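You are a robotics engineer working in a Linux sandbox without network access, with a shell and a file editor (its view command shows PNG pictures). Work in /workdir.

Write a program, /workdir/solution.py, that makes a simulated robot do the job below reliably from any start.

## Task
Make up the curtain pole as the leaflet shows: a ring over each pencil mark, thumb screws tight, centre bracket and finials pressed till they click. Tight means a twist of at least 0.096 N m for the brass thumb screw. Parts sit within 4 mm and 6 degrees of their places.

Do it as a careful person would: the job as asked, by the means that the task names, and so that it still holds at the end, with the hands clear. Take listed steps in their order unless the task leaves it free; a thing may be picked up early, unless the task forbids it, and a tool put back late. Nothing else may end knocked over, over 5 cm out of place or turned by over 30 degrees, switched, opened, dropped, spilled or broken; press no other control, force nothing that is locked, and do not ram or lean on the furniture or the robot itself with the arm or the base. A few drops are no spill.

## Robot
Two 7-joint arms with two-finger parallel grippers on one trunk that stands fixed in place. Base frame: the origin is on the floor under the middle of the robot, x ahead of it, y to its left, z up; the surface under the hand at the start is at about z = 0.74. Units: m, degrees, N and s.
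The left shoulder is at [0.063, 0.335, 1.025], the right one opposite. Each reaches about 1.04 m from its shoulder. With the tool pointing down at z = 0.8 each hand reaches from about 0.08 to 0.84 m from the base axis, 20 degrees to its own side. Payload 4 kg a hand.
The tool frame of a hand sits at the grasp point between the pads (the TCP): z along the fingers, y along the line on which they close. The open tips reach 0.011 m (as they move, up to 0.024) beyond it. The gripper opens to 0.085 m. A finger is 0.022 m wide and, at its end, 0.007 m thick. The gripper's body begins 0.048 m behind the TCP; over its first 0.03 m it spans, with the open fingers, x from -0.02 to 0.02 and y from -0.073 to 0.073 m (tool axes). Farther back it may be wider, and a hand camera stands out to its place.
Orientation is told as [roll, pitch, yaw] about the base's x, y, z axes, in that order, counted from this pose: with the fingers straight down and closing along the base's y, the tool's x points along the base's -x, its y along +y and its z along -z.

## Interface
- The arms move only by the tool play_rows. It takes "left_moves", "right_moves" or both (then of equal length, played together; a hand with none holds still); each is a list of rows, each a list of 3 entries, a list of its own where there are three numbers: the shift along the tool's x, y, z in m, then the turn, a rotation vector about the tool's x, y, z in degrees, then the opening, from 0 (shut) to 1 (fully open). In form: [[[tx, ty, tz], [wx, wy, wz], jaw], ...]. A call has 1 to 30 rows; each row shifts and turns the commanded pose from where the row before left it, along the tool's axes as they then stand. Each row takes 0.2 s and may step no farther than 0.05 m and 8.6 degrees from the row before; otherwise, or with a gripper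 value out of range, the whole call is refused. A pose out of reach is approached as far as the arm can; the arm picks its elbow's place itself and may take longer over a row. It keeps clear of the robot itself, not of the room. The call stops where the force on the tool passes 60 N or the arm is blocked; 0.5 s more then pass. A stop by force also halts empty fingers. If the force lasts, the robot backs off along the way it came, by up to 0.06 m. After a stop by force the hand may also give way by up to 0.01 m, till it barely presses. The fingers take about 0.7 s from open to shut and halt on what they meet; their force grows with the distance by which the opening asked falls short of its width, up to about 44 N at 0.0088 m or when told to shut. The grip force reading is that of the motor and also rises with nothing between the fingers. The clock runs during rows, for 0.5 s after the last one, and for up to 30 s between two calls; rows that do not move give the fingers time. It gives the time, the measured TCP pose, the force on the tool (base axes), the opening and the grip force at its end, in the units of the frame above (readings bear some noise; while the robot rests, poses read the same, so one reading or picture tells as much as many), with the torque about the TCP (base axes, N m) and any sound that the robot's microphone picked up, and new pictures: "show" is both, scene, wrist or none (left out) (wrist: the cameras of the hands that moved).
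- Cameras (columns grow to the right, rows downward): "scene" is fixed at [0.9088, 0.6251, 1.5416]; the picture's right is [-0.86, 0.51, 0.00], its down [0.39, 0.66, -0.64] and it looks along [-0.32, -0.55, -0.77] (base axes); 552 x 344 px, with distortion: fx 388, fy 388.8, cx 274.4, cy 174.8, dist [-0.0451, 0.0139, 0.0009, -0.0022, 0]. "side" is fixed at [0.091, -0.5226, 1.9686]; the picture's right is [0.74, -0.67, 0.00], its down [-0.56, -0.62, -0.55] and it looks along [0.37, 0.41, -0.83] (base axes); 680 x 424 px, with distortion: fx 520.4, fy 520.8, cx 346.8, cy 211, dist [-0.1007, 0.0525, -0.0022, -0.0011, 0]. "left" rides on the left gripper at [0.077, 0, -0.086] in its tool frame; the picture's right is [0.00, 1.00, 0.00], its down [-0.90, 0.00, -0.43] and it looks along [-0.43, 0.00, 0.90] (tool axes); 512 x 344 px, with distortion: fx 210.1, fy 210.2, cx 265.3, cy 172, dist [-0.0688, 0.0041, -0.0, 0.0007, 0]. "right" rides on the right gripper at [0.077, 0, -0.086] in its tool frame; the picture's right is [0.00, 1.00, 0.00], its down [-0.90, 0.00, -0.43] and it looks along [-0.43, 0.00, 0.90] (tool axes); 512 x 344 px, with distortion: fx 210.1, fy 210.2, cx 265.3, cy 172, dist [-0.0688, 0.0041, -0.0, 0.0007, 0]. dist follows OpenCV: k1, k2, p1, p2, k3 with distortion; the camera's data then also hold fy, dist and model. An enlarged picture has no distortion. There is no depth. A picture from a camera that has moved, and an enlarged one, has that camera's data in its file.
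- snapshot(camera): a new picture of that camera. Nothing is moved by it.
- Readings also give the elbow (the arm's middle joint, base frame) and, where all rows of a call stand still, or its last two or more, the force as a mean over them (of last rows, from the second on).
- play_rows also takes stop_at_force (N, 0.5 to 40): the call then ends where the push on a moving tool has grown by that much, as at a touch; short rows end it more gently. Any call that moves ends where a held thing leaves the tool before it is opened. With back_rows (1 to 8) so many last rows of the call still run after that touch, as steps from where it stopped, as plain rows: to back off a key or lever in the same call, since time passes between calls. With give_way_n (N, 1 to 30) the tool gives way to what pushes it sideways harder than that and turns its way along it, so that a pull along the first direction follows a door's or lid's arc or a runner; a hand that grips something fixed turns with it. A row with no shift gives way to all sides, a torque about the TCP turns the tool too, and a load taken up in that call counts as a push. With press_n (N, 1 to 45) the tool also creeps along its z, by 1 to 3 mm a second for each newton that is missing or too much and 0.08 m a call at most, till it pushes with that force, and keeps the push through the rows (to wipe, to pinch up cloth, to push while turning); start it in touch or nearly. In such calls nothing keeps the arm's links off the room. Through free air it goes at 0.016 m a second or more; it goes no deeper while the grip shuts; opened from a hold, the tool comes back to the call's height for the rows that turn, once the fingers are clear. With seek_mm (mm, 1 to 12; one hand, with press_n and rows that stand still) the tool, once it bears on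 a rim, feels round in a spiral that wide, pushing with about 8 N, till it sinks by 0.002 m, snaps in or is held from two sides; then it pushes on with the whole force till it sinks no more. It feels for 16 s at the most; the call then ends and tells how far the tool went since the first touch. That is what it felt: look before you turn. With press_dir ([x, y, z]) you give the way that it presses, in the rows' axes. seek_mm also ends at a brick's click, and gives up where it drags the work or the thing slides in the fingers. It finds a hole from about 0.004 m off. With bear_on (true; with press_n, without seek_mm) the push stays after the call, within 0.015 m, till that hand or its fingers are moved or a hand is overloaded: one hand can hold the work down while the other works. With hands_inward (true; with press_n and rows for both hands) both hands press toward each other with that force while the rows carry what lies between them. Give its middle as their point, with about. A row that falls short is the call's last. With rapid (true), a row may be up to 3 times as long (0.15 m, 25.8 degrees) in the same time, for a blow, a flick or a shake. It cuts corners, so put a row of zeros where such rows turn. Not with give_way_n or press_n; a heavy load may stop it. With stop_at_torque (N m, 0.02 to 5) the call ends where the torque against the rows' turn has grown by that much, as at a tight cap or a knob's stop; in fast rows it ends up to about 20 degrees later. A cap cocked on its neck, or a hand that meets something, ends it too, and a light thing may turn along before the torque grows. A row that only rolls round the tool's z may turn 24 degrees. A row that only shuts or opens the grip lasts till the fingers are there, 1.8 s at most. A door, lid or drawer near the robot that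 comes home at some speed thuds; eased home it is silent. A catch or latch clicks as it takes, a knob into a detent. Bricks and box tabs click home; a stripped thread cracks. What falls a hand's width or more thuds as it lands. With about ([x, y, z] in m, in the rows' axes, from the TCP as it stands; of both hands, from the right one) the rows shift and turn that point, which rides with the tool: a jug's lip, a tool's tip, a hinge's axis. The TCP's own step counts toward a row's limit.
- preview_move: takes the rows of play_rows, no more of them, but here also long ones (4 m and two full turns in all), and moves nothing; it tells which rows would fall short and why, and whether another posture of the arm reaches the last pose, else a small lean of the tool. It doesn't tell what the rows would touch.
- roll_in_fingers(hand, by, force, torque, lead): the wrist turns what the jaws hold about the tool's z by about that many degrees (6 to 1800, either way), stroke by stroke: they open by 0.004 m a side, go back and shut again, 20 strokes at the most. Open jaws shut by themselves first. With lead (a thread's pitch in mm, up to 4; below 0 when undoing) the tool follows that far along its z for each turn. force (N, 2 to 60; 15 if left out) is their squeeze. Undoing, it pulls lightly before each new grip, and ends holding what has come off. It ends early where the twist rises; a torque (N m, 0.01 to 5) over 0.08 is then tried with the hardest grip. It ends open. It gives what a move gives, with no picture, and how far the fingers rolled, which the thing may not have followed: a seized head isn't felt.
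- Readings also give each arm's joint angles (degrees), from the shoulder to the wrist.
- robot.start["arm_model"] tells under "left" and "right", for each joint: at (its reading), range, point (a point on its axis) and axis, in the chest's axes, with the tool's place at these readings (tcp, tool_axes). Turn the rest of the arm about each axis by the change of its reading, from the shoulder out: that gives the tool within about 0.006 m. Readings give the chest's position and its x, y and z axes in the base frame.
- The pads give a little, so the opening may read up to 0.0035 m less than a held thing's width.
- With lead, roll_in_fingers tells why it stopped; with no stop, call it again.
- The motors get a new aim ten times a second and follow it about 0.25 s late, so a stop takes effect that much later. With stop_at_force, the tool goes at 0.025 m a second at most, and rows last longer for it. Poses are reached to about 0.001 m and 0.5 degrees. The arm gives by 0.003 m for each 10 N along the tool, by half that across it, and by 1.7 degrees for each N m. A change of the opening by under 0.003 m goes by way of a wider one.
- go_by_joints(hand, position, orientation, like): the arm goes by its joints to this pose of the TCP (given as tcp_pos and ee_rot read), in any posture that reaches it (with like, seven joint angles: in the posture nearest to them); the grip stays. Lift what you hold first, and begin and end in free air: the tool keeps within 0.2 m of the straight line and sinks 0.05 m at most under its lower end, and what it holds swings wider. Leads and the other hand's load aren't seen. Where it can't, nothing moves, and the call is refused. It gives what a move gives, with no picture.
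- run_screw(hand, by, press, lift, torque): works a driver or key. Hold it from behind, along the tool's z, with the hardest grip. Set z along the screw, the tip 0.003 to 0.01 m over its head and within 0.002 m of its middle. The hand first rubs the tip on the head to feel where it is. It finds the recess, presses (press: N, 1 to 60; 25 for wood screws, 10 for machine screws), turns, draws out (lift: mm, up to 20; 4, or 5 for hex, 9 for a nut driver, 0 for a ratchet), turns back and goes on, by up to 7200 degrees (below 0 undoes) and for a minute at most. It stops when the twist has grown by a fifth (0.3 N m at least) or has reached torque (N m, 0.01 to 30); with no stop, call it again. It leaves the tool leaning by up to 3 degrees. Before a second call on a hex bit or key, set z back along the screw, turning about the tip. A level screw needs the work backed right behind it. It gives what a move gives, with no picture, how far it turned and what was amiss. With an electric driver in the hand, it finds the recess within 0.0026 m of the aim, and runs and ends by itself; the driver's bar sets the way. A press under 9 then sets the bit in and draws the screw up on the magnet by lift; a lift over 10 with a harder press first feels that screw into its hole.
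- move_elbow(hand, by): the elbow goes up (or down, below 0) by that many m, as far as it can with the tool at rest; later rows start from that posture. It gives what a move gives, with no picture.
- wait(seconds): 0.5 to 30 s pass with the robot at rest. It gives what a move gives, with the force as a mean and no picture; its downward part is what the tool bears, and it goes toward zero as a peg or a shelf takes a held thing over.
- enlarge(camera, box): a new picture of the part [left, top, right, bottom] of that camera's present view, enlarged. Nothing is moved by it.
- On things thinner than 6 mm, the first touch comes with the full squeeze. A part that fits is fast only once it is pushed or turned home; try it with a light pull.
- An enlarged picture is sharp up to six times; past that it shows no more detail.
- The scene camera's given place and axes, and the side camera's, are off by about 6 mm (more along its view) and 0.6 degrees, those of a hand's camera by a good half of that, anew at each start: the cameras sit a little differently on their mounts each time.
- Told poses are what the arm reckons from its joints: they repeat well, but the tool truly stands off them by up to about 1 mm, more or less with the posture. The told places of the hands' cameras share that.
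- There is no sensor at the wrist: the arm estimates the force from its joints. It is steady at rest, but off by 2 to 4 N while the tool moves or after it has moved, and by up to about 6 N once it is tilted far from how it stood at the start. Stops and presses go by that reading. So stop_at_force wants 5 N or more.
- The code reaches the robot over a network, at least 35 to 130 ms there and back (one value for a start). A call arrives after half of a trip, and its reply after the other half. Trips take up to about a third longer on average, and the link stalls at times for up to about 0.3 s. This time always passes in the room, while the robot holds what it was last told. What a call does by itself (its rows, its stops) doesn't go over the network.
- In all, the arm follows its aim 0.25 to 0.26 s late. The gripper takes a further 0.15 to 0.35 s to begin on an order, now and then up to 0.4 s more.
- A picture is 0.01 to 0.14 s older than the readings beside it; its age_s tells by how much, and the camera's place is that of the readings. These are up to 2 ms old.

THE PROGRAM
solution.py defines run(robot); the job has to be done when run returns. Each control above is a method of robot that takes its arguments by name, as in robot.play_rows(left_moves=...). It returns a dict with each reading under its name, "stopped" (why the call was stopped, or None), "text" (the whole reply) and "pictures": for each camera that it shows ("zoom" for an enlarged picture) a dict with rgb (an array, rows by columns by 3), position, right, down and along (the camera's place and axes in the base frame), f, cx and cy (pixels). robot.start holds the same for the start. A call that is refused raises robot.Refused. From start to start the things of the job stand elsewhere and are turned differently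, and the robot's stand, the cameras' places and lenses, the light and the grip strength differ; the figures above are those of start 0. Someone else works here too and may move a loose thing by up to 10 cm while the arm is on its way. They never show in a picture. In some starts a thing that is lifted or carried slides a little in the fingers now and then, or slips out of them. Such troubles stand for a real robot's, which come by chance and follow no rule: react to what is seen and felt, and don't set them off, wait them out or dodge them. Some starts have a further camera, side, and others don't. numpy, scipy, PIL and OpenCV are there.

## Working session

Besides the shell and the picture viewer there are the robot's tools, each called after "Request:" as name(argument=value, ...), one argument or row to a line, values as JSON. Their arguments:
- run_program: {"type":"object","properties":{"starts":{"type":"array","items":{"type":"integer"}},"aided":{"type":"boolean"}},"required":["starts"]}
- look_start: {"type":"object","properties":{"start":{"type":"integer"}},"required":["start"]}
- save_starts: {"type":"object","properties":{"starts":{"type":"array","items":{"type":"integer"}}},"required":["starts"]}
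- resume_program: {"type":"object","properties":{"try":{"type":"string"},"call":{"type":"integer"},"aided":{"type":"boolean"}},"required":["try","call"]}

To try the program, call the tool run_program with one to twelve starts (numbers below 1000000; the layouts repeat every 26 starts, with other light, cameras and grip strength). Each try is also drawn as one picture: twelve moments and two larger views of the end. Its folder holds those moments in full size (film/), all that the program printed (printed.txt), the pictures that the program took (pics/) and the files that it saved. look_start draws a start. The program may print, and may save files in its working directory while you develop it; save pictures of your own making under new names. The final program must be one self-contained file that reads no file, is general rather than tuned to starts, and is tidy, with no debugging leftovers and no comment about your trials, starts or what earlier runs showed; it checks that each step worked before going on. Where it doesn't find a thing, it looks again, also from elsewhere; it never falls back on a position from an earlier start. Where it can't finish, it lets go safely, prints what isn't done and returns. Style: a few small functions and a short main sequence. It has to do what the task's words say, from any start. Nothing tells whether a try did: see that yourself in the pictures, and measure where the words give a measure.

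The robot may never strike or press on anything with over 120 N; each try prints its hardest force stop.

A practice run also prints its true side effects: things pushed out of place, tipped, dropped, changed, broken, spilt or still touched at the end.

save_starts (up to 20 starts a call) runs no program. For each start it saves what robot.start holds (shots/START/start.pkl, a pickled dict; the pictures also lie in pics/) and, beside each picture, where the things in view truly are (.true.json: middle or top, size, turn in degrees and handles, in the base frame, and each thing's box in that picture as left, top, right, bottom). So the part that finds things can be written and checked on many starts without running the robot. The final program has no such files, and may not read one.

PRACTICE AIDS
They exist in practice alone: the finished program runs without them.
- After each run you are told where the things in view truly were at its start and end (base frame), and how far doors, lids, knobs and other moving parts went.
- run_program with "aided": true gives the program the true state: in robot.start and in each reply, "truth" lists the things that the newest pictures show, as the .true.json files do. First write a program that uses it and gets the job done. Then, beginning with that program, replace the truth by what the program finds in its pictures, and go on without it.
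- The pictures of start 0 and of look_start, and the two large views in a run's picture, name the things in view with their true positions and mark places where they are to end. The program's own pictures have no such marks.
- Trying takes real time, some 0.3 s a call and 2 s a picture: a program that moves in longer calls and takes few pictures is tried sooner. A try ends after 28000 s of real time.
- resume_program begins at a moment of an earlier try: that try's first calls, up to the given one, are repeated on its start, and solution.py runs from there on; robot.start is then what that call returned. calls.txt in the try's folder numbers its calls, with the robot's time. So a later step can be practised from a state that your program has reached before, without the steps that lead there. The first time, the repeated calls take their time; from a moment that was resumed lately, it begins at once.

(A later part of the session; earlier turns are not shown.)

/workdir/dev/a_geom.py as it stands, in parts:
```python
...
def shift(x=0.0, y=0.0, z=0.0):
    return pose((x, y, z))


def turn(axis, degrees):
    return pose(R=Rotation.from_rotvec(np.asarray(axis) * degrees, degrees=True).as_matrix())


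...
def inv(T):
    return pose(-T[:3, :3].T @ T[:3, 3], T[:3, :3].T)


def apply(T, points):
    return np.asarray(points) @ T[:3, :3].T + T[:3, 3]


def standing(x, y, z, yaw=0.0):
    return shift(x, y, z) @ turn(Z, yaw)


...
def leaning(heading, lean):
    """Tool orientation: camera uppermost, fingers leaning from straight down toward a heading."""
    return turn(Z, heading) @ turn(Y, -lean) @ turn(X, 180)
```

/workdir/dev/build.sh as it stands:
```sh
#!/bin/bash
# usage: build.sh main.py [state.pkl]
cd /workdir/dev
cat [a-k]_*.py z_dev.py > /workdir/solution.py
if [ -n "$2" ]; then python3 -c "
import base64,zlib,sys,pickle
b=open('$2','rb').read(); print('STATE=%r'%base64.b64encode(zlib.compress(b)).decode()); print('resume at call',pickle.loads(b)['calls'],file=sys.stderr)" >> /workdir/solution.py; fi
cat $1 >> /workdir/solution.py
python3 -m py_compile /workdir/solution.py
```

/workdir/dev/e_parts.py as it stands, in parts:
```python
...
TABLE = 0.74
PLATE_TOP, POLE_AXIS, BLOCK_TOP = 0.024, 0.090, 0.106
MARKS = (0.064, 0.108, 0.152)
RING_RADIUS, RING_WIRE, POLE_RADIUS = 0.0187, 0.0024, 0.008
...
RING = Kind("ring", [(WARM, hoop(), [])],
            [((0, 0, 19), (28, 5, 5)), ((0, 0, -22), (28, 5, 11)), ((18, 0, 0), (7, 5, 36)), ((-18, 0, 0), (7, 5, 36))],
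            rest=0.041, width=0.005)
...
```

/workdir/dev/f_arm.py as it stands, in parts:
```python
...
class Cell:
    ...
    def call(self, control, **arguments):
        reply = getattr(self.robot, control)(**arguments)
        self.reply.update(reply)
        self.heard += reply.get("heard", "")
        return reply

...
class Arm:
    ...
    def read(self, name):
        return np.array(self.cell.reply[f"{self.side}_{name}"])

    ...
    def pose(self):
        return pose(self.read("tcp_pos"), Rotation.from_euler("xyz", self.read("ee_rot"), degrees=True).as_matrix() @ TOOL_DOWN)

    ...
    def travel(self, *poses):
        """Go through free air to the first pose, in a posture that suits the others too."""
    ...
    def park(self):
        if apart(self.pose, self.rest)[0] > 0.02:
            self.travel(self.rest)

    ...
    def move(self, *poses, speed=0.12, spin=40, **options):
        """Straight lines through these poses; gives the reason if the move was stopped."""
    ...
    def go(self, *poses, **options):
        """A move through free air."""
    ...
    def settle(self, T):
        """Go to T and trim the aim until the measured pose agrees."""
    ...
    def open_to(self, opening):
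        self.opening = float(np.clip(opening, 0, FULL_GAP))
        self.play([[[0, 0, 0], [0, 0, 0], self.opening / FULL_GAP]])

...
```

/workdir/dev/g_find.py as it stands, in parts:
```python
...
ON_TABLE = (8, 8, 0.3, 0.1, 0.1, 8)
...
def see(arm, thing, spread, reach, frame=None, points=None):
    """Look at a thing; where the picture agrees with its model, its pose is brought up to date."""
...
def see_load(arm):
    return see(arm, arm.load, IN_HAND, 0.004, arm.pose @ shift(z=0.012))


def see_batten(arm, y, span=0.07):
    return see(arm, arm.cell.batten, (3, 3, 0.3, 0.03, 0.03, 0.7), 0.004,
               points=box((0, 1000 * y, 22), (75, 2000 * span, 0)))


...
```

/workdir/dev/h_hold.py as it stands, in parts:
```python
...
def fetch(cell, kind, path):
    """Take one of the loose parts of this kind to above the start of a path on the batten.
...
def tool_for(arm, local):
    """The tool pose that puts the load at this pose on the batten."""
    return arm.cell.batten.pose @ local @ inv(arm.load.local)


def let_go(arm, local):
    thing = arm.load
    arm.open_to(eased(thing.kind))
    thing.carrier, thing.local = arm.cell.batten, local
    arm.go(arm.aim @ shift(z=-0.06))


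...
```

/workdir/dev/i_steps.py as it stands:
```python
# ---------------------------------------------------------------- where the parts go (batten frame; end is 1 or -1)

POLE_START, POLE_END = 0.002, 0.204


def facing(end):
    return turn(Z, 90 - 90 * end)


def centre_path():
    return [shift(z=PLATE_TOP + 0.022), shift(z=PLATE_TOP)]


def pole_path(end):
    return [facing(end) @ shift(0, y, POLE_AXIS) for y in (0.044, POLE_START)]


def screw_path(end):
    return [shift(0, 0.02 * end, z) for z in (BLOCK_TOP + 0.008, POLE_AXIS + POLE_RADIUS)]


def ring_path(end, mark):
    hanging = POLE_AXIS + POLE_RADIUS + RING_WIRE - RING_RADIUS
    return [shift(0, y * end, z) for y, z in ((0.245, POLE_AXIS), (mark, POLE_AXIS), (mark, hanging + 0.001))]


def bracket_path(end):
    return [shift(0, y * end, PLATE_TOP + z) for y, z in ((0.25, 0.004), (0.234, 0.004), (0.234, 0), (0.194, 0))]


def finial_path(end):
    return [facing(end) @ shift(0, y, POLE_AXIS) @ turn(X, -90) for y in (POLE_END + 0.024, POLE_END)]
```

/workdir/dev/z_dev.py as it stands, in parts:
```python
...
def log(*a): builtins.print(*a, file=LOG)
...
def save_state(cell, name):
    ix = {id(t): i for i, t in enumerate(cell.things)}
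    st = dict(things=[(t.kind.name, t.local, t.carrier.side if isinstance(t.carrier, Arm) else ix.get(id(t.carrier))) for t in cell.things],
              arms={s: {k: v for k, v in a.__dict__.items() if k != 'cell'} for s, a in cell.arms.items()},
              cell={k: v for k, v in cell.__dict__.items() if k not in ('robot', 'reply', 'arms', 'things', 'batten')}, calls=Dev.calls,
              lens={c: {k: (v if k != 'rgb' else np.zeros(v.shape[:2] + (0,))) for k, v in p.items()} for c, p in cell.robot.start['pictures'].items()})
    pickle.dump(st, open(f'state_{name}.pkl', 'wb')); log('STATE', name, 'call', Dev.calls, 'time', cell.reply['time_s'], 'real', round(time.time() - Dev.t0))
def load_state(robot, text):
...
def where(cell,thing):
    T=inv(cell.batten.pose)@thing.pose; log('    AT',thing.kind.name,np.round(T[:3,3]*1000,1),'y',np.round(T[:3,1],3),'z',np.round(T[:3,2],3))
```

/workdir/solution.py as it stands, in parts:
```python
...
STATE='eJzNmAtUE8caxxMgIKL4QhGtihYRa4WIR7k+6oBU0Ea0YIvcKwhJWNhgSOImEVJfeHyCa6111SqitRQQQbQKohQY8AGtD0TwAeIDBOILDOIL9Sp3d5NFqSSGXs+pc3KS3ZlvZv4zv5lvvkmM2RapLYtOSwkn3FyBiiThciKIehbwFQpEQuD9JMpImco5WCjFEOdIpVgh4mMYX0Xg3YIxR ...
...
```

```bash
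cd /workdir/dev; for f in m_1 m_2 m_3 m_4 m_5 m_6 m_survey v y_mock y_draw truth mont; do echo "#### $f"; cat $f.py; done; cat /tmp/t4.py; ls ../runs ../shots ../pics ../start0/pics
```

```text
#### m_1
@guarded
def run(robot):
    cell=Cell(robot); aided_things(cell)
    for a in cell.arms.values(): a.park()
    pics=[]
    for a in cell.arms.values():
        pics+=batten_pictures(a); a.park()
    log('cal',calibrate(cell,pics),cell.batten.pose,[a.camera for a in cell.arms.values()])
    save_state(cell,'cal')
    arm,thing,path=fetch(cell,CENTRE,centre_path())
    see_load(arm); see_batten(arm,0)
    arm.go(tool_for(arm,path[0]))
    see_load(arm); see_batten(arm,0)
    arm.settle(tool_for(arm,path[0]))
    save_state(cell,'centre_over')
    P=cell.batten.pose[:3,3]+(0,0,0.05)
    scene(cell,'s0',P)
    arm.move(tool_for(arm,path[-1]),speed=0.02,stop_at_force=8); log(inv(cell.batten.pose)@thing.pose)
    scene(cell,'s1',P)
    for n in (10,20,30):
        arm.press(-Z,n); log(cell.reply['text'],inv(cell.batten.pose)@thing.pose)
    arm.press(-Z,2)
    let_go(arm); see_batten(arm,0); see(arm,thing,(2,2,2,1,1,2),0.004); log(thing.local)
    scene(cell,'s2',P)
    save_state(cell,'centre')
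#### m_2
@guarded
def run(robot):
    cell=load_state(robot,STATE)
    c=cell.seated(CENTRE)[0]; c.local=shift(z=PLATE_TOP)
    R=cell.arms['right']; R.go(shift(z=0.02)@R.aim); T0=R.aim
    for d in [0.0005]*4+[-0.0005]*4+[0,0]+[0.002,-0.002]*2:
        R.move(shift(y=d)@R.aim); log('   cmd',np.round((R.aim[:3,3]-T0[:3,3])*1000,2),'got',np.round((R.pose[:3,3]-T0[:3,3])*1000,2),np.round(rotvec(R.pose@inv(T0)),1))
    R.park()
    for end in (1,-1):
        arm,thing,path=fetch(cell,POLE,pole_path(end))
        hold_down(arm.other)
        near=box((0,30,0),(16,60,16))
        see(arm,thing,IN_HAND,0.004,arm.pose@shift(z=0.012),near); see_batten(arm,0.04*end); see(arm,c,(.5,.5,.5,.3,.3,.3),0.002)
        arm.go(tool_for(arm,path[0]))
        see(arm,thing,IN_HAND,0.004,arm.pose@shift(z=0.012),near); see_batten(arm,0.04*end); see(arm,c,(.5,.5,.5,.3,.3,.3),0.002)
        arm.settle(tool_for(arm,path[0])); where(cell,thing)
        save_state(cell,f'pole_over{end}')
        P=cell.batten.pose[:3,3]+(0,0.03*end,0.09)
        scene(cell,f's0{end}',P,0.1)
        d=-end*cell.batten.pose[:3,1]
        for n in (6,12,18):
            arm.press(d,n); where(cell,thing)
        arm.press(d,1)
        let_go(arm,path[-1]); see_batten(arm,0.08*end); see(arm,thing,(2,4,2,1,0,1),0.004); where(cell,thing)
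        scene(cell,f's1{end}',P,0.3)
        stop_holding(arm.other)
        save_state(cell,f'pole{end}')
#### m_3
@guarded
def run(robot):
    cell=load_state(robot,STATE)
    c=cell.seated(CENTRE)[0]; arm=cell.arms['left']; thing=arm.load
    arm.move(arm.aim@shift(0.03,0,0.008),speed=0.03); arm.press(-cell.batten.pose[:3,1],12,rows=8); where(cell,thing);arm.press(-cell.batten.pose[:3,1],1)
    let_go(arm,facing(1)@shift(0,POLE_START,POLE_AXIS)); stop_holding(arm.other)
    for end in (-1,):
        arm,thing,path=fetch(cell,POLE,pole_path(end))
        hold_down(arm.other)
        near=box((0,30,0),(16,60,16))
        arm.go(tool_for(arm,path[0]))
        see(arm,thing,IN_HAND,0.004,arm.pose@shift(z=0.012),near); see_batten(arm,0.04*end); see(arm,c,(.5,.5,.5,.3,.3,.3),0.002)
        arm.settle(tool_for(arm,path[0])); where(cell,thing)
        d=-end*cell.batten.pose[:3,1]
        arm.move(tool_for(arm,path[-1]@shift(y=-0.005)),speed=0.025,stop_at_force=10); where(cell,thing)
        arm.press(d,12,rows=5); where(cell,thing)
        arm.press(d,1); where(cell,thing)
        let_go(arm,path[-1]); stop_holding(arm.other); arm.other.park(); arm.park()
    save_state(cell,'poles')
    end=1
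    path=[T@turn(Z,40) for T in screw_path(end)]+[screw_path(end)[-1]@turn(Z,a) for a in (20,0,-20,-40)]
    arm,thing,path=fetch(cell,SCREW,path)
    arm.go(tool_for(arm,path[0]))
    see_load(arm); see_batten(arm,0); see(arm,c,(.5,.5,.5,.3,.3,.3),0.002)
    arm.settle(tool_for(arm,path[0])); where(cell,thing)
    save_state(cell,'screw_over')
    P=cell.batten.pose[:3,3]+(0,0.02*end,0.11)
    scene(cell,'s0',P,0.08)
    Dev.torque=True
    arm.move(tool_for(arm,path[1]),speed=0.01,stop_at_force=5); where(cell,thing)
    scene(cell,'s1',P,0.08)
    see_load(arm); where(cell,thing)
    save_state(cell,'screw_in')
#### m_4
@guarded
def run(robot):
    cell=load_state(robot,STATE); arm=cell.arms['right']; thing=arm.load; Dev.torque=True
    def about(T,c,a): return pose(c)@turn(Z,a)@pose(-c)@T
    c=(cell.seated(CENTRE)[0].pose@shift(0,0.02,0))[:3,3]
    def tr():
        t=cell.call('snapshot',camera='side')['truth']; log('      TRUE',[(x['name'][-6:],x['centre'],x['yaw'],x['tilt']) for x in t if ('screw' in x['name'] and x['centre'][2]>0.8) or 'batten' in x['name']])
    tr(); T0=arm.pose
    for k in range(16):
        arm.move(*[about(arm.aim,c,-a) for a in range(8,81,8)],spin=45,**({'stop_at_torque':0.1} if k%2 else {})) if k else arm.move(*[about(shift(z=-0.003)@arm.aim,c,-a) for a in range(0,81,8)],spin=45)
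        tr()
        if k==0: scene(cell,'s0',c+(0,0,0.085),0.08); T0=shift(z=-0.0)@T0
        arm.open_to(0.028)
        z=arm.pose[2,3]; back=yaw_of(T0@inv(arm.aim))
        arm.move(*[about(shift(z=z-arm.aim[2,3])@arm.aim,c,a) for a in np.linspace(8,back,10)],spin=45)
        arm.settle(shift(z=z-T0[2,3])@T0)
        arm.open_to(0)
    scene(cell,'s1',c+(0,0,0.085),0.08)
    save_state(cell,'turned')
#### m_5
@guarded
def run(robot):
    cell=load_state(robot,STATE); arm=cell.arms['right']; thing=arm.load; Dev.torque=True
    def about(T,c,a): return pose(c)@turn(Z,a)@pose(-c)@T
    c=(cell.seated(CENTRE)[0].pose@shift(0,0.02,0))[:3,3]
    def tr():
        t=cell.call('snapshot',camera='side')['truth']; log('      TRUE',[(x['name'][-6:],x['centre'],x['yaw'],x['tilt']) for x in t if ('screw' in x['name'] and x['centre'][2]>0.8) or 'batten' in x['name'] or x['name']=='half pole'],cell.heard)
        return [x['yaw'] for x in t if 'screw' in x['name'] and x['centre'][2]>0.8]
    last=tr(); T0=arm.aim; stuck=0
    for k in range(24):
        arm.move(*[about(T0,c,-a) for a in range(8,81,8)],spin=45)
        y=tr()
        if y and last and abs((last[0]-y[0])%360-80)>10: stuck+=1; arm.look(c+(0,0,0.092),0.02)
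        last=y
        if stuck>=3: break
        arm.opening=0.027; rows=[[[0,0,0],[0,0,0],arm.opening/FULL_GAP]]+arm.rows([about(T0,c,-a) for a in range(72,-1,-8)],0.1,45)+[[[0,0,0],[0,0,0],0]]
        arm.opening=0; arm.play(rows); arm.aim=T0
    arm.open_to(0.028); arm.go(arm.aim@shift(z=-0.06))
    scene(cell,'s1',c+(0,0,0.085),0.08)
    save_state(cell,'turned')
#### m_6
@guarded
def run(robot):
    cell=load_state(robot,STATE); R=cell.arms['right']; L=cell.arms['left']
    s=R.load; s.carrier=cell.batten; s.local=screw_path(1)[-1]
    see(R,cell.batten,ON_TABLE,0.012); see(R,cell.batten,ON_TABLE,0.004); R.park()
    for arm,end in ((L,1),(R,-1)):
        pole=[p for p in cell.seated(POLE) if p.local[1,1]*end>0][0]; pole.local=facing(end)@shift(0,0.002,0.09)@turn(X,-1.5)
        arm.open_to(0.085)
        M=cell.batten.pose@shift(0,0.15*end,0.07)
        arm.travel(viewpoint(M[:3,3],yaw_of(M)-15*end,78,0.17))
        see_batten(arm,0.15*end,0.1); see(arm,pole,(1,4,1,2,0,1),0.007); where(cell,pole)
        arm.look(apply(M,[(0,0.06*end,0)]),0.04)
        arm.look(apply(M,[(0,-0.13*end,0.03)]),0.03)
        if end==1:
            T=cell.batten.pose@grip((0,0.15,0.0855),-90,0,0.016,0.008)
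            T=pose(T[:3,3])@pose(R=cell.batten.pose[:3,:3])@turn(Y,-25)@pose(R=cell.batten.pose[:3,:3].T@T[:3,:3]); T=pose((cell.batten.pose@shift(0,0.15,0.0855))[:3,3],T[:3,:3])@shift(z=-0.016)
            arm.travel(T@shift(z=-0.06),T); arm.open_to(0.03); arm.go(T); arm.open_to(0)
            for k in range(6):
                arm.move(shift(z=0.002)@arm.aim)
                t=cell.call('snapshot',camera='scene')['truth']; log('      TRUE',[(x['name'][-6:],x['centre'],x['yaw'],x['tilt']) for x in t if 'batten' in x['name'] or x['name']=='half pole'])
            arm.open_to(0.03); arm.go(arm.aim@shift(z=-0.06))
            t=cell.call('snapshot',camera='scene')['truth']; log('      TRUE',[(x['name'][-6:],x['centre'],x['yaw'],x['tilt']) for x in t if 'batten' in x['name'] or x['name']=='half pole'])
        arm.park()
    save_state(cell,'looked')
#### m_survey
def survey_pictures(arm):
    pictures=[]
    for y,heading,lean in ((0.33,0,38),(0.22,-45,52),(0.12,30,48)):
        arm.travel(viewpoint((0.58,y*arm.out,TABLE),heading*arm.out,lean,0.42))
        pictures+=[arm.picture(f) for f in ((0,20,280,208),(232,20,512,208))]
    return pictures
@guarded
def run(robot):
    cell=Cell(robot)
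    log(robot.enlarge(camera='left',box=[0,0,100,100]).keys())
    for a in cell.arms.values(): a.park()
    for a in cell.arms.values():
        survey_pictures(a); a.park()
#### v
# usage: off.sh v.py rundir [names...]  draws fits on pictures
import glob,os
run='/workdir/runs/'+sys.argv[1]; names=sys.argv[2:]
fits=pickle.load(open(run+'/fits.pkl','rb')) if os.path.exists(run+'/fits.pkl') else []
K={v.name:v for v in list(globals().values()) if isinstance(v,Kind)}
files=[f'{run}/p{int(n):04d}.pkl' for n in names] if names else sorted(glob.glob(run+'/p0*.pkl'))
ims=[]
for f in files:
    p=load(f); p.name=p.name[:-4]
    ims.append(draw(p,[(K[k].layers,T) for ps,k,T0,T in fits if p.name in ps]))
sc=float(os.environ.get('S',1))
if sc!=1: ims=[cv2.resize(i,None,fx=sc,fy=sc,interpolation=cv2.INTER_AREA) for i in ims]
sheet(ims,int(os.environ.get('C',3)),'/workdir/pics/m2.png')
#### y_mock
import sys,pickle,types,time
sys.path.insert(0,'/workdir/dev')
from truth import truth as true_things, start as start_of
np.set_printoptions(precision=4,suppress=True,linewidth=170)
class Mock:
    class Refused(Exception): pass
    def __init__(s,n):
        s.start=start_of(n); s.r={k:v for k,v in s.start.items() if k!='pictures'}; s.T={}; s.trace=[]
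    def _set(s,h,T,q):
        s.r[h+'_tcp_pos']=T[:3,3].tolist(); s.r[h+'_ee_rot']=Rotation.from_matrix(T[:3,:3]@TOOL_DOWN).as_euler('xyz',degrees=True).tolist(); s.r[h+'_joint angles']=list(q)
    def _get(s,h): return pose(s.r[h+'_tcp_pos'],Rotation.from_euler('xyz',s.r[h+'_ee_rot'],degrees=True).as_matrix()@TOOL_DOWN)
    def go_by_joints(s,hand,position,orientation,like):
        T=pose(position,Rotation.from_euler('xyz',orientation,degrees=True).as_matrix()@TOOL_DOWN); s._set(hand,T,like); s.trace.append((hand,np.round(position,2).tolist(),np.round(like).astype(int).tolist()))
        return dict(s.r,stopped=None,text='')
    def play_rows(s,left_moves=None,right_moves=None,**k):
        for h,rows in (('left',left_moves),('right',right_moves)):
            if not rows: continue
            T=s._get(h); q=np.array(s.r[h+'_joint angles'])
            for t,w,j in rows:
                T=T@twist(np.r_[t,np.radians(w)]); J,st=postures(h,T); c=np.abs(J-q).max(1)+np.where(np.isinf(st),30,st); q=J[c.argmin()]
            s._set(h,T,q); s.r[h+'_finger_gap']=rows[-1][2]*0.085
        return dict(s.r,stopped=None,text='')
KINDS={'oak batten':BATTEN,'centre bracket':CENTRE,'end bracket':END,'half pole':POLE,'brass thumb screw':SCREW,'brass ball finial':FINIAL,'brass curtain ring':RING}
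def from_truth(tt):
    things=[]
    for t in tt:
        k=KINDS.get(t['name']); x,y,z=t['centre']
        if k is None: continue
        if k is BATTEN: T=standing(x,y,TABLE,(t['yaw']+180)%180-90)
        elif k is POLE: T=standing(x,y,TABLE+k.rest,(t['yaw']+90)%180-90)
        elif k is RING: T=standing(x,y,TABLE+k.rest,(t['yaw']+180)%180-90)
        elif k is SCREW and t['tilt']>150: T=standing(x,y,TABLE+0.022)@turn(X,180)
        else: T=standing(x,y,TABLE,t['yaw']+90)
        things.append(Thing(k,T))
    poles=sorted([t for t in things if t.kind is POLE],key=lambda t:t.pose[0,3]); rings=[t for t in things if t.kind is RING]
    if len(poles)==2:
        T=poles[0].pose.copy(); T[:3,3]=(poles[0].pose[:3,3]+poles[1].pose[:3,3])/2; T[2,3]=TABLE; things.append(Thing(CRADLE,T))
        poles[0].pose=poles[0].pose@shift(y=-0.108); poles[1].pose=poles[1].pose@turn(Z,180)@shift(y=-0.108)
    if len(rings)==6:
        T=rings[0].pose.copy(); T[:3,3]=np.mean([r.pose[:3,3] for r in rings],0); T[2,3]=TABLE; things.append(Thing(RACK,T))
    return things
def mock_cell(n):
    cell=Cell(Mock(n)); cell.things=from_truth(true_things(n)); cell.batten=next(t for t in cell.things if t.kind is BATTEN)
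    cell.front=0.5; ys=[t.pose[1,3] for t in cell.things]; cell.left=max(0.42,max(ys)+0.04); cell.right=min(-0.54,min(ys)-0.04)
    return cell
def why(cell,thing,tools,opening):
    ts=[t for t in cell.things if t is not thing]; ob=cell.obstacles([thing])
    names=[t.kind.name for t in ts for _ in t.kind.room]+['table','left','right','rear','rear']
    g=gaps_to(ob,moved_balls(along_path(tools),hand_balls(opening))); o=np.argsort(g)[:3]
    return [(names[k],round(g[k]*1000,1)) for k in o]
#### y_draw
def fake(): return types.SimpleNamespace(camera=CAMERA_AS_TOLD.copy(),gap=0.085)
def load(f,arm=None):
    d=pickle.load(open(f,'rb'))
    if d['rgb'].ndim<3: d['rgb']=cv2.imdecode(d['rgb'],1)
    if arm is None:
        arm=fake(); arm.camera=d.get('camera',arm.camera)
    arm.gap=d.get('gap',0.085); p=Picture(d,arm); p.name=f.split('/')[-1]; p.d=d; return p
def draw(p,items=(),scale=1,blind=False,gamma=0.7,dot=8):
    im=cv2.resize((255*(p.rgb/255)**gamma).astype('u1'),None,fx=scale,fy=scale,interpolation=cv2.INTER_CUBIC)
    if blind:
        cs,_=cv2.findContours(p.blind,cv2.RETR_LIST,cv2.CHAIN_APPROX_NONE); cv2.drawContours(im,[(c*scale).astype(int) for c in cs],-1,(0,128,255),1)
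    for layers,T in items:
        pts,n,c=outline(p,layers,T,6.0)
        for u in p.pixels(apply(p.view@T,pts)): cv2.circle(im,tuple(np.round(((u+0.5)*scale-0.5)*16).astype(int)),dot,(0,255,0),-1,cv2.LINE_AA,4)
    cv2.putText(im,getattr(p,'name',''),(4,14),0,0.5,(255,0,255),1)
    return im
def sheet(ims,cols=2,out='/workdir/pics/m.png'):
    h=max(i.shape[0] for i in ims);w=max(i.shape[1] for i in ims)
    M=np.zeros((h*((len(ims)+cols-1)//cols),w*cols,3),'u1')
    for k,i in enumerate(ims): M[k//cols*h:k//cols*h+i.shape[0],k%cols*w:k%cols*w+i.shape[1]]=i
    cv2.imwrite(out,M[...,::-1])
#### truth
import json,glob,pickle
def truth(s):
    out=[]
    for f in glob.glob(f'/workdir/shots/{s}/pics/*.true.json'):
        for t in json.load(open(f))['things']:
            if not any(o['name']==t['name'] and o['centre']==t['centre'] for o in out): out.append(t)
    return sorted(out,key=lambda t:t['name'])
def start(s): return pickle.load(open(f'/workdir/shots/{s}/start.pkl','rb'))
#### mont
import sys
from PIL import Image, ImageDraw
import numpy as np
def mont(files,out,cols=3,gamma=0.7,rot=0,scale=1.0):
    ims=[Image.open(f).convert('RGB') for f in files]
    ims=[i.resize((int(i.size[0]*scale),int(i.size[1]*scale)),Image.LANCZOS) for i in ims]
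    w=max(i.size[0] for i in ims);h=max(i.size[1] for i in ims)
    M=Image.new('RGB',(cols*w,((len(ims)+cols-1)//cols)*h))
    for k,(i,f) in enumerate(zip(ims,files)):
        i=Image.fromarray((255*(np.array(i)/255.)**gamma).astype(np.uint8)).rotate(rot)
        ImageDraw.Draw(i).text((3,3),f.split('/')[-1],fill=(255,0,255))
        M.paste(i,((k%cols)*w,(k//cols)*h))
    M.save(out)
if __name__=='__main__':
    import argparse
    a=argparse.ArgumentParser();a.add_argument('f',nargs='+');a.add_argument('-c',type=int,default=3);a.add_argument('-g',type=float,default=0.7);a.add_argument('-r',type=int,default=0);a.add_argument('-s',type=float,default=1);a.add_argument('-o',default='/workdir/pics/m.png')
    a=a.parse_args(); mont(a.f,a.o,a.c,a.g,a.r,a.s)
import sys
def lean_of(h): return round(np.degrees(np.arctan2(h[2,0],-h[2,2])))
for n in range(26):
    c=mock_cell(n); B=c.batten.pose; L,R=c.arms['left'],c.arms['right']; out=[]; t0=time.time()
    def go(kind,path,arms,tag):
        P=[B@T for T in path]; best=None
        for t in c.loose(kind):
            ways=ways_to_bring(t,P,arms); b=best_plan(t,t.pose,ways)
            if best is None or b[0]<best[0][0]: best=(b,t,ways)
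        b,t,ways=best
        w=min([w[0] for w in ways],default=np.inf)
        out.append(f"{tag}:{b[0]:.0f}/{w:.0f}"+(f"{b[1].side[0]}{lean_of(b[2])}" if len(b)>1 else ''))
        t.carrier=c.batten; t.local=path[-1]
    go(CENTRE,centre_path(),[L,R],'C')
    for e,a in ((1,L),(-1,R)): go(POLE,pole_path(e),[a],'P')
    for e in (1,-1): go(SCREW,screw_path(e),[L,R],'S')
    for e,a in ((-1,R),(1,L)):
        for m in MARKS: go(RING,ring_path(e,m),[L,R],'R')
    for e,a in ((1,L),(-1,R)): go(END,bracket_path(e),[L,R],'E')
    for e,a in ((1,L),(-1,R)): go(FINIAL,finial_path(e),[L,R],'F')
    print(n,' '.join(out),round(time.time()-t0))
../pics:
leaf.png
m.png
m2.png

../runs:
003_start0
004_start0
005_start0
006_start0
007_start0
008_start0
009_start0
009_start21
010_start0
010_start13
010_start20
010_start3
010_start6
010_start8
011_start0
012_start0
013_start0
014_start0
015_start0
016_start0
017_start0
018_start0
019_start0

../shots:
0
1
10
11
12
13
14
15
16
17
18
19
2
20
21
22
23
24
25
3
4
5
6
7
8
9

../start0/pics:
000_left.json
000_left.png
000_right.json
000_right.png
000_scene.json
000_scene.png
000_side.json
000_side.png
```

View /workdir/start0/pics/000_scene.png

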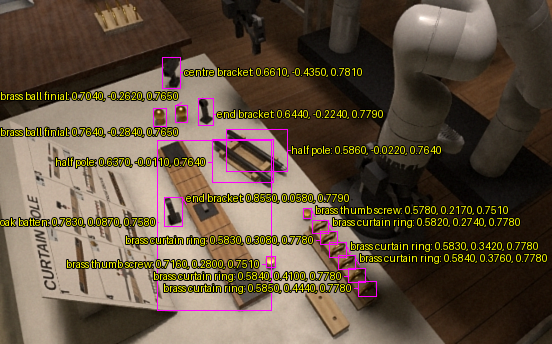

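View /workdir/pics/leaf.png

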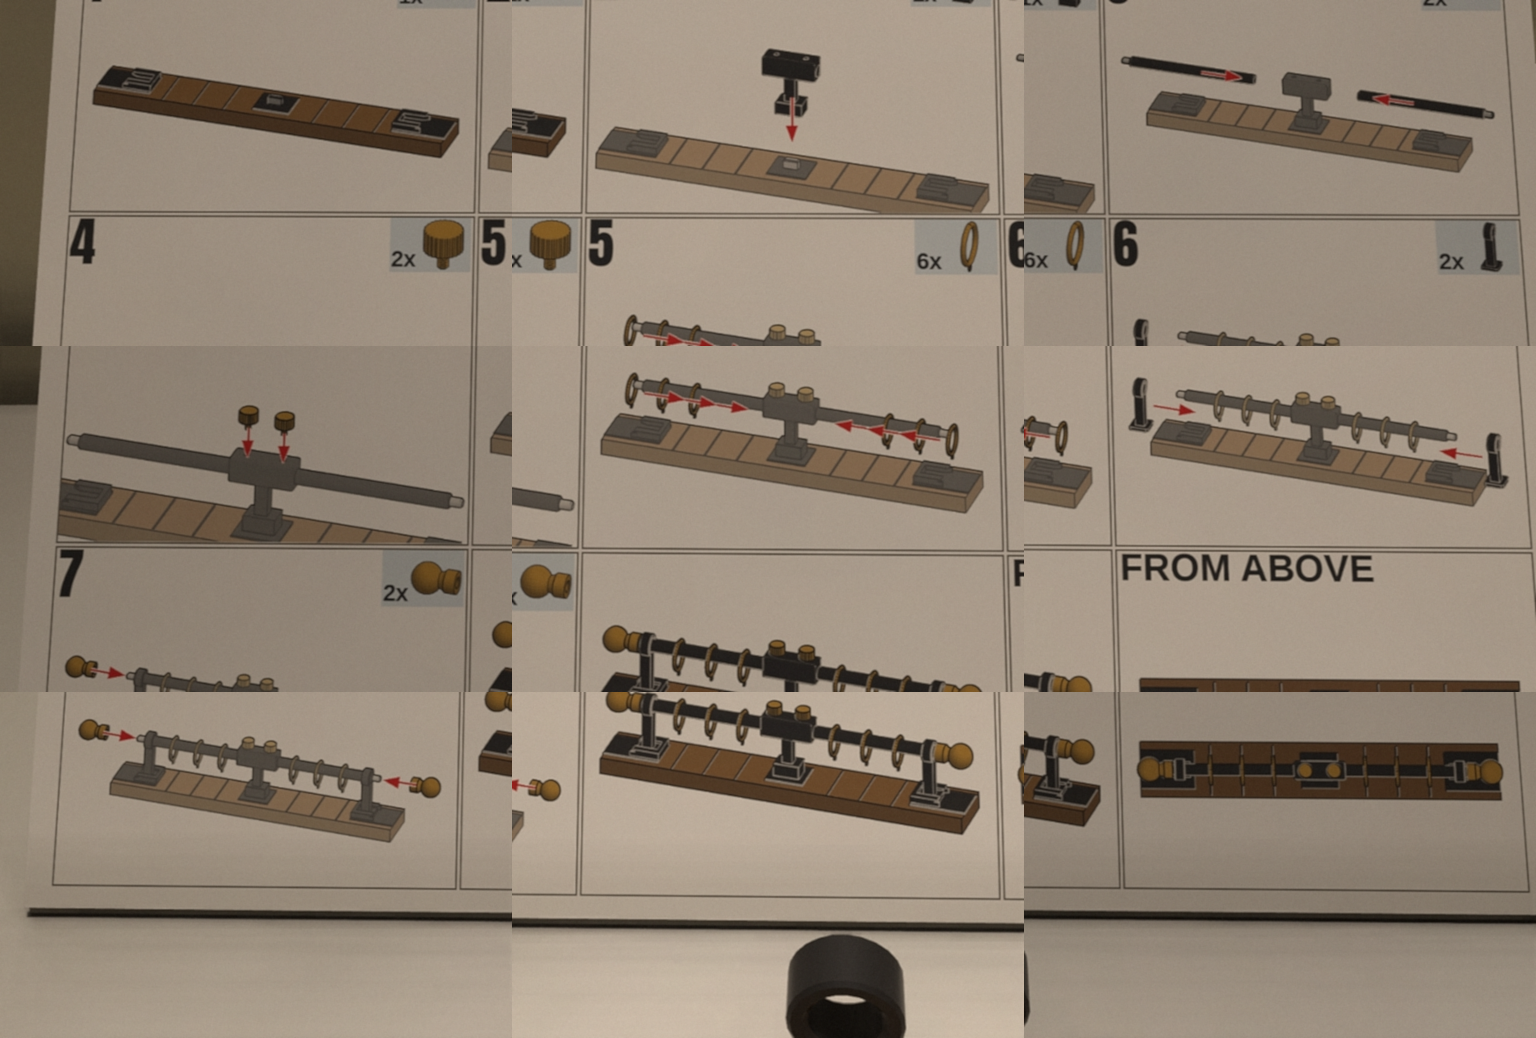

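View /workdir/pics/m2.png

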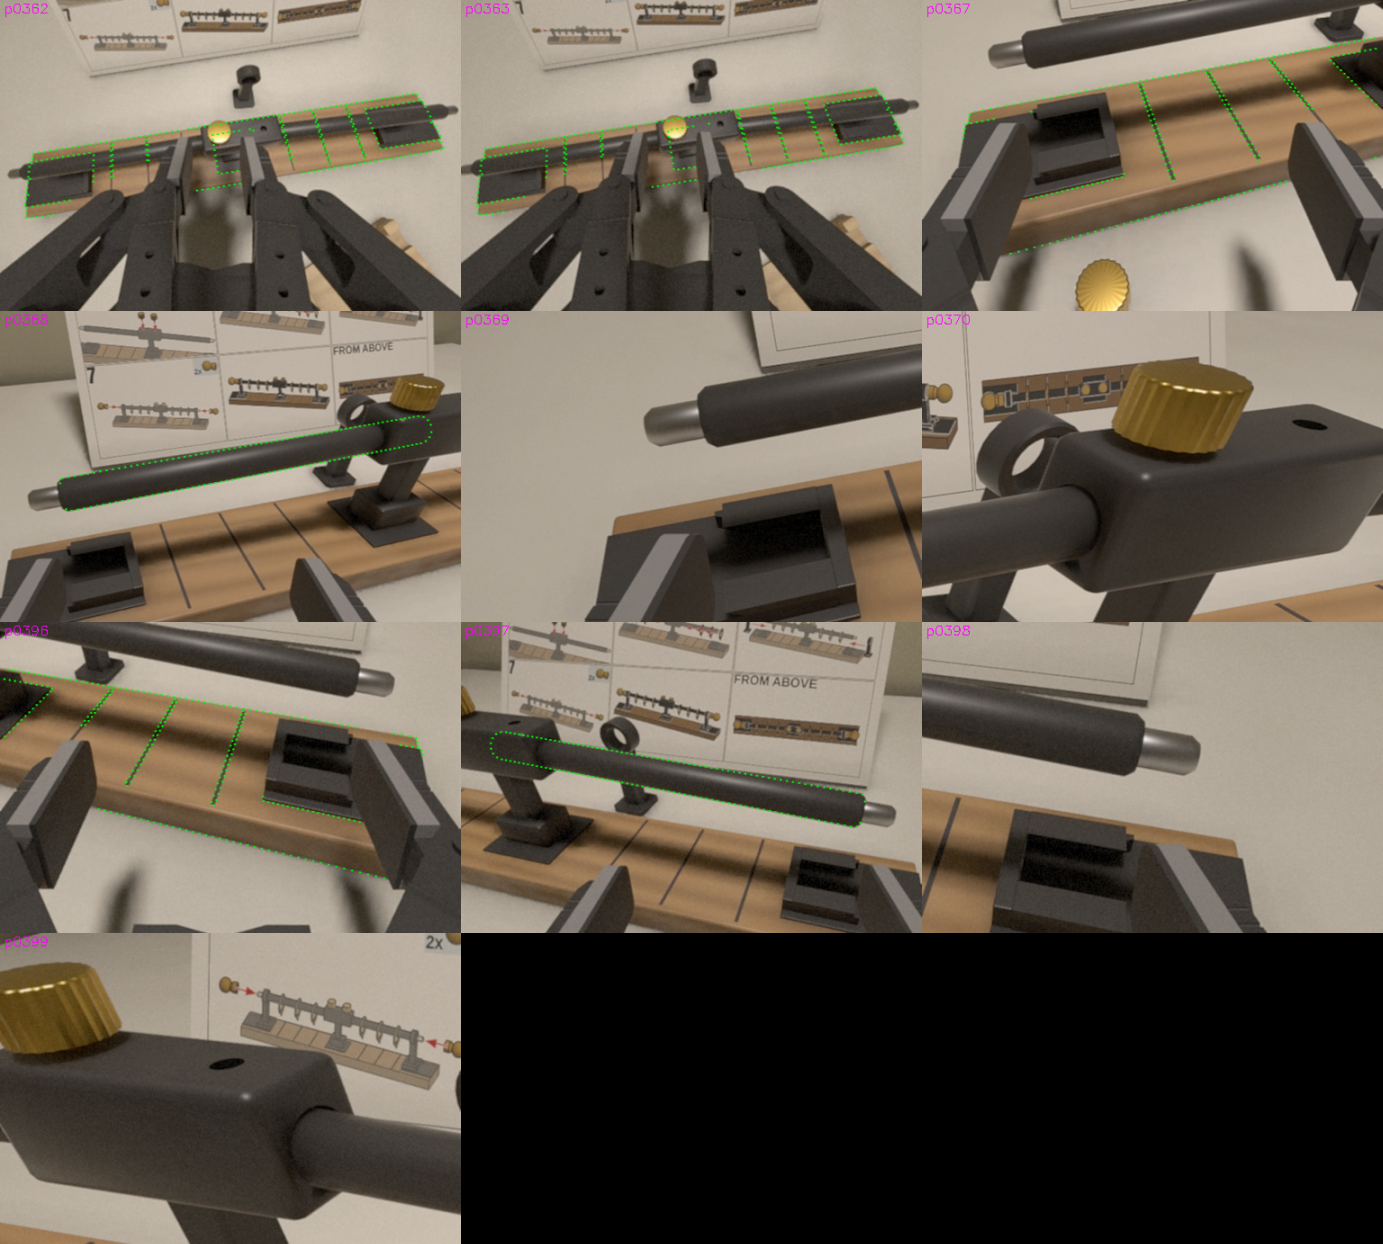

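```bash
cd /workdir/dev; ls ../runs/019_start0 | head -30
python3 - <<'E'
import re
s=open('i_steps.py').read()
s=s.replace("POLE_START, POLE_END = 0.002, 0.204","POLE_START, POLE_END = 0.0032, 0.205\nSLEEVE_MIDDLE, DROOP = 0.02, 2.3")
s=s.replace('''def ring_path(end, mark):
    hanging = POLE_AXIS + POLE_RADIUS + RING_WIRE - RING_RADIUS
    return [shift(0, y * end, z) for y, z in ((0.245, POLE_AXIS), (mark, POLE_AXIS), (mark, hanging + 0.001))]
''','''def ring_path(end, mark):
    sag = POLE_RADIUS + RING_WIRE - RING_RADIUS + 0.0006
    return [shift(0, y * end, POLE_AXIS - (y - SLEEVE_MIDDLE) * np.tan(np.radians(DROOP)) + z)
            for y, z in ((0.24, 0), (mark, 0), (mark, sag))]
''')
open('i_steps.py','w').write(s)
E
cat > m_7.py <<'E'
def tr(cell,*names,cam='scene'):
    t=cell.call('snapshot',camera=cam)['truth']
    b=[x for x in t if 'batten' in x['name']][0]; B=standing(*b['centre'][:2],TABLE,(b['yaw']+180)%180-90)
    log('      TRUE batten',b['centre'],b['yaw'],[(x['name'][-6:],np.round(apply(inv(B),x['centre'])*1000,1).tolist(),round((x['yaw']-b['yaw']+90)%180-90,1),x['tilt']) for x in t if any(n in x['name'] for n in names) and x['centre'][2]>0.79],cell.heard)
@guarded
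def run(robot):
    cell=load_state(robot,STATE); R=cell.arms['right']; L=cell.arms['left']; cell.heard=''
    tr(cell,'pole')
    for arm,end in ((L,1),(R,-1)):
        B=cell.batten.pose
        T=B@shift(0,0.15*end,0.0845)@turn(Y,-25)@leaning(-90*end,0)@shift(z=-0.016)
        arm.open_to(0.03); arm.travel(T@shift(z=-0.06),T); arm.go(T); arm.open_to(0); arm.move(shift(z=0.004)@arm.aim)
        A=arm.aim
        arm.move(pose(B[:3,1]*end*0.008)@A,speed=0.01); tr(cell,'pole')
        arm.move(pose(-B[:3,1]*end*0.003)@A,speed=0.01); tr(cell,'pole')
        arm.open_to(0.03); arm.go(arm.aim@shift(z=-0.06)); see(arm,cell.batten,ON_TABLE,0.012); arm.park()
    for end in (1,-1):
        for mark in MARKS:
            arm,ring,path=fetch(cell,RING,ring_path(end,mark))
            see_load(arm); log('   in hand',ring.local[:3,3]*1000,ring.local[:3,1]); see_batten(arm,0.17*end)
            arm.go(tool_for(arm,path[0]),tool_for(arm,path[1]),speed=0.08)
            see_batten(arm,mark*end)
            arm.settle(tool_for(arm,path[2]))
            let_go(arm,path[2])
            see(arm,ring,(2,3,2,3,1,5),0.004); where(cell,ring)
            tr(cell,'ring')
    for a in (L,R): a.park()
    save_state(cell,'rings')
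E
./build.sh m_7.py ../runs/019_start0/state_looked.pkl
```

```text
calls.txt
film
film.png
fits.pkl
log.txt
p0362.pkl
p0363.pkl
p0367.pkl
p0368.pkl
p0369.pkl
p0370.pkl
p0396.pkl
p0397.pkl
p0398.pkl
p0399.pkl
pics
printed.txt
solution.py
state_looked.pklresume at call 401
```

Request:
resume_program(
  try="019_start0",
  call=401,
  aided=true,
)

```text
start 0: the program ran to its end; ended at 816 s after 177 calls; force stops 0; side effects: cp ring2 is still touched; picture: runs/020_start0/film.png
truly, at the start (base frame, m): oak batten middle [0.783, 0.087, 0.758], turned -91.0 degrees; half pole middle [0.586, -0.022, 0.764], turned -162.0 degrees; end bracket middle [0.855, 0.058, 0.779], turned -6.0 degrees; half pole middle [0.637, -0.011, 0.764], turned -162.0 degrees; end bracket middle [0.644, -0.224, 0.779], turned 24.0 degrees; brass curtain ring middle [0.585, 0.444, 0.778], turned -91.0 degrees; brass curtain ring middle [0.584, 0.41, 0.778], turned -91.0 degrees; brass curtain ring middle [0.584, 0.376, 0.778], turned -91.0 degrees; brass curtain ring middle [0.583, 0.342, 0.778], turned -91.0 degrees; brass curtain ring middle [0.583, 0.308, 0.778], turned -91.0 degrees; brass curtain ring middle [0.582, 0.274, 0.778], turned -91.0 degrees; centre bracket middle [0.661, -0.435, 0.781], turned -133.0 degrees; brass thumb screw middle [0.578, 0.217, 0.751], turned 67.0 degrees; brass ball finial middle [0.704, -0.262, 0.765], turned -95.0 degrees; brass thumb screw middle [0.716, 0.28, 0.751], turned 172.0 degrees; brass ball finial middle [0.764, -0.284, 0.765], turned 104.0 degrees
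truly, at the end (base frame, m): oak batten middle [0.78, 0.087, 0.758], turned -92.0 degrees; half pole middle [0.784, 0.197, 0.827], turned 168.0 degrees; end bracket middle [0.855, 0.058, 0.779], turned -6.0 degrees; half pole middle [0.777, -0.023, 0.827], turned 8.0 degrees; end bracket middle [0.644, -0.224, 0.779], turned 24.0 degrees; brass curtain ring middle [0.783, 0.151, 0.818], turned -91.0 degrees; brass curtain ring middle [0.785, 0.194, 0.816], turned -91.0 degrees; brass curtain ring middle [0.584, 0.377, 0.838], turned -92.0 degrees; brass curtain ring middle [0.779, -0.022, 0.816], turned -92.0 degrees; brass curtain ring middle [0.779, 0.023, 0.818], turned -93.0 degrees; brass curtain ring middle [0.786, 0.239, 0.815], turned -91.0 degrees; centre bracket middle [0.78, 0.087, 0.805], turned -92.0 degrees; brass thumb screw middle [0.781, 0.107, 0.849], turned 23.0 degrees; brass ball finial middle [0.704, -0.262, 0.765], turned -95.0 degrees; brass thumb screw middle [0.716, 0.28, 0.751], turned 172.0 degrees; brass ball finial middle [0.764, -0.284, 0.765], turned 104.0 degrees
^
  File "solution.py", line 687, in travel
    raise Trouble(f"the {self.side} arm cannot go there: {refusal}")
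<run_path>.Trouble: the left arm cannot go there: it found no way there; nothing moved
```

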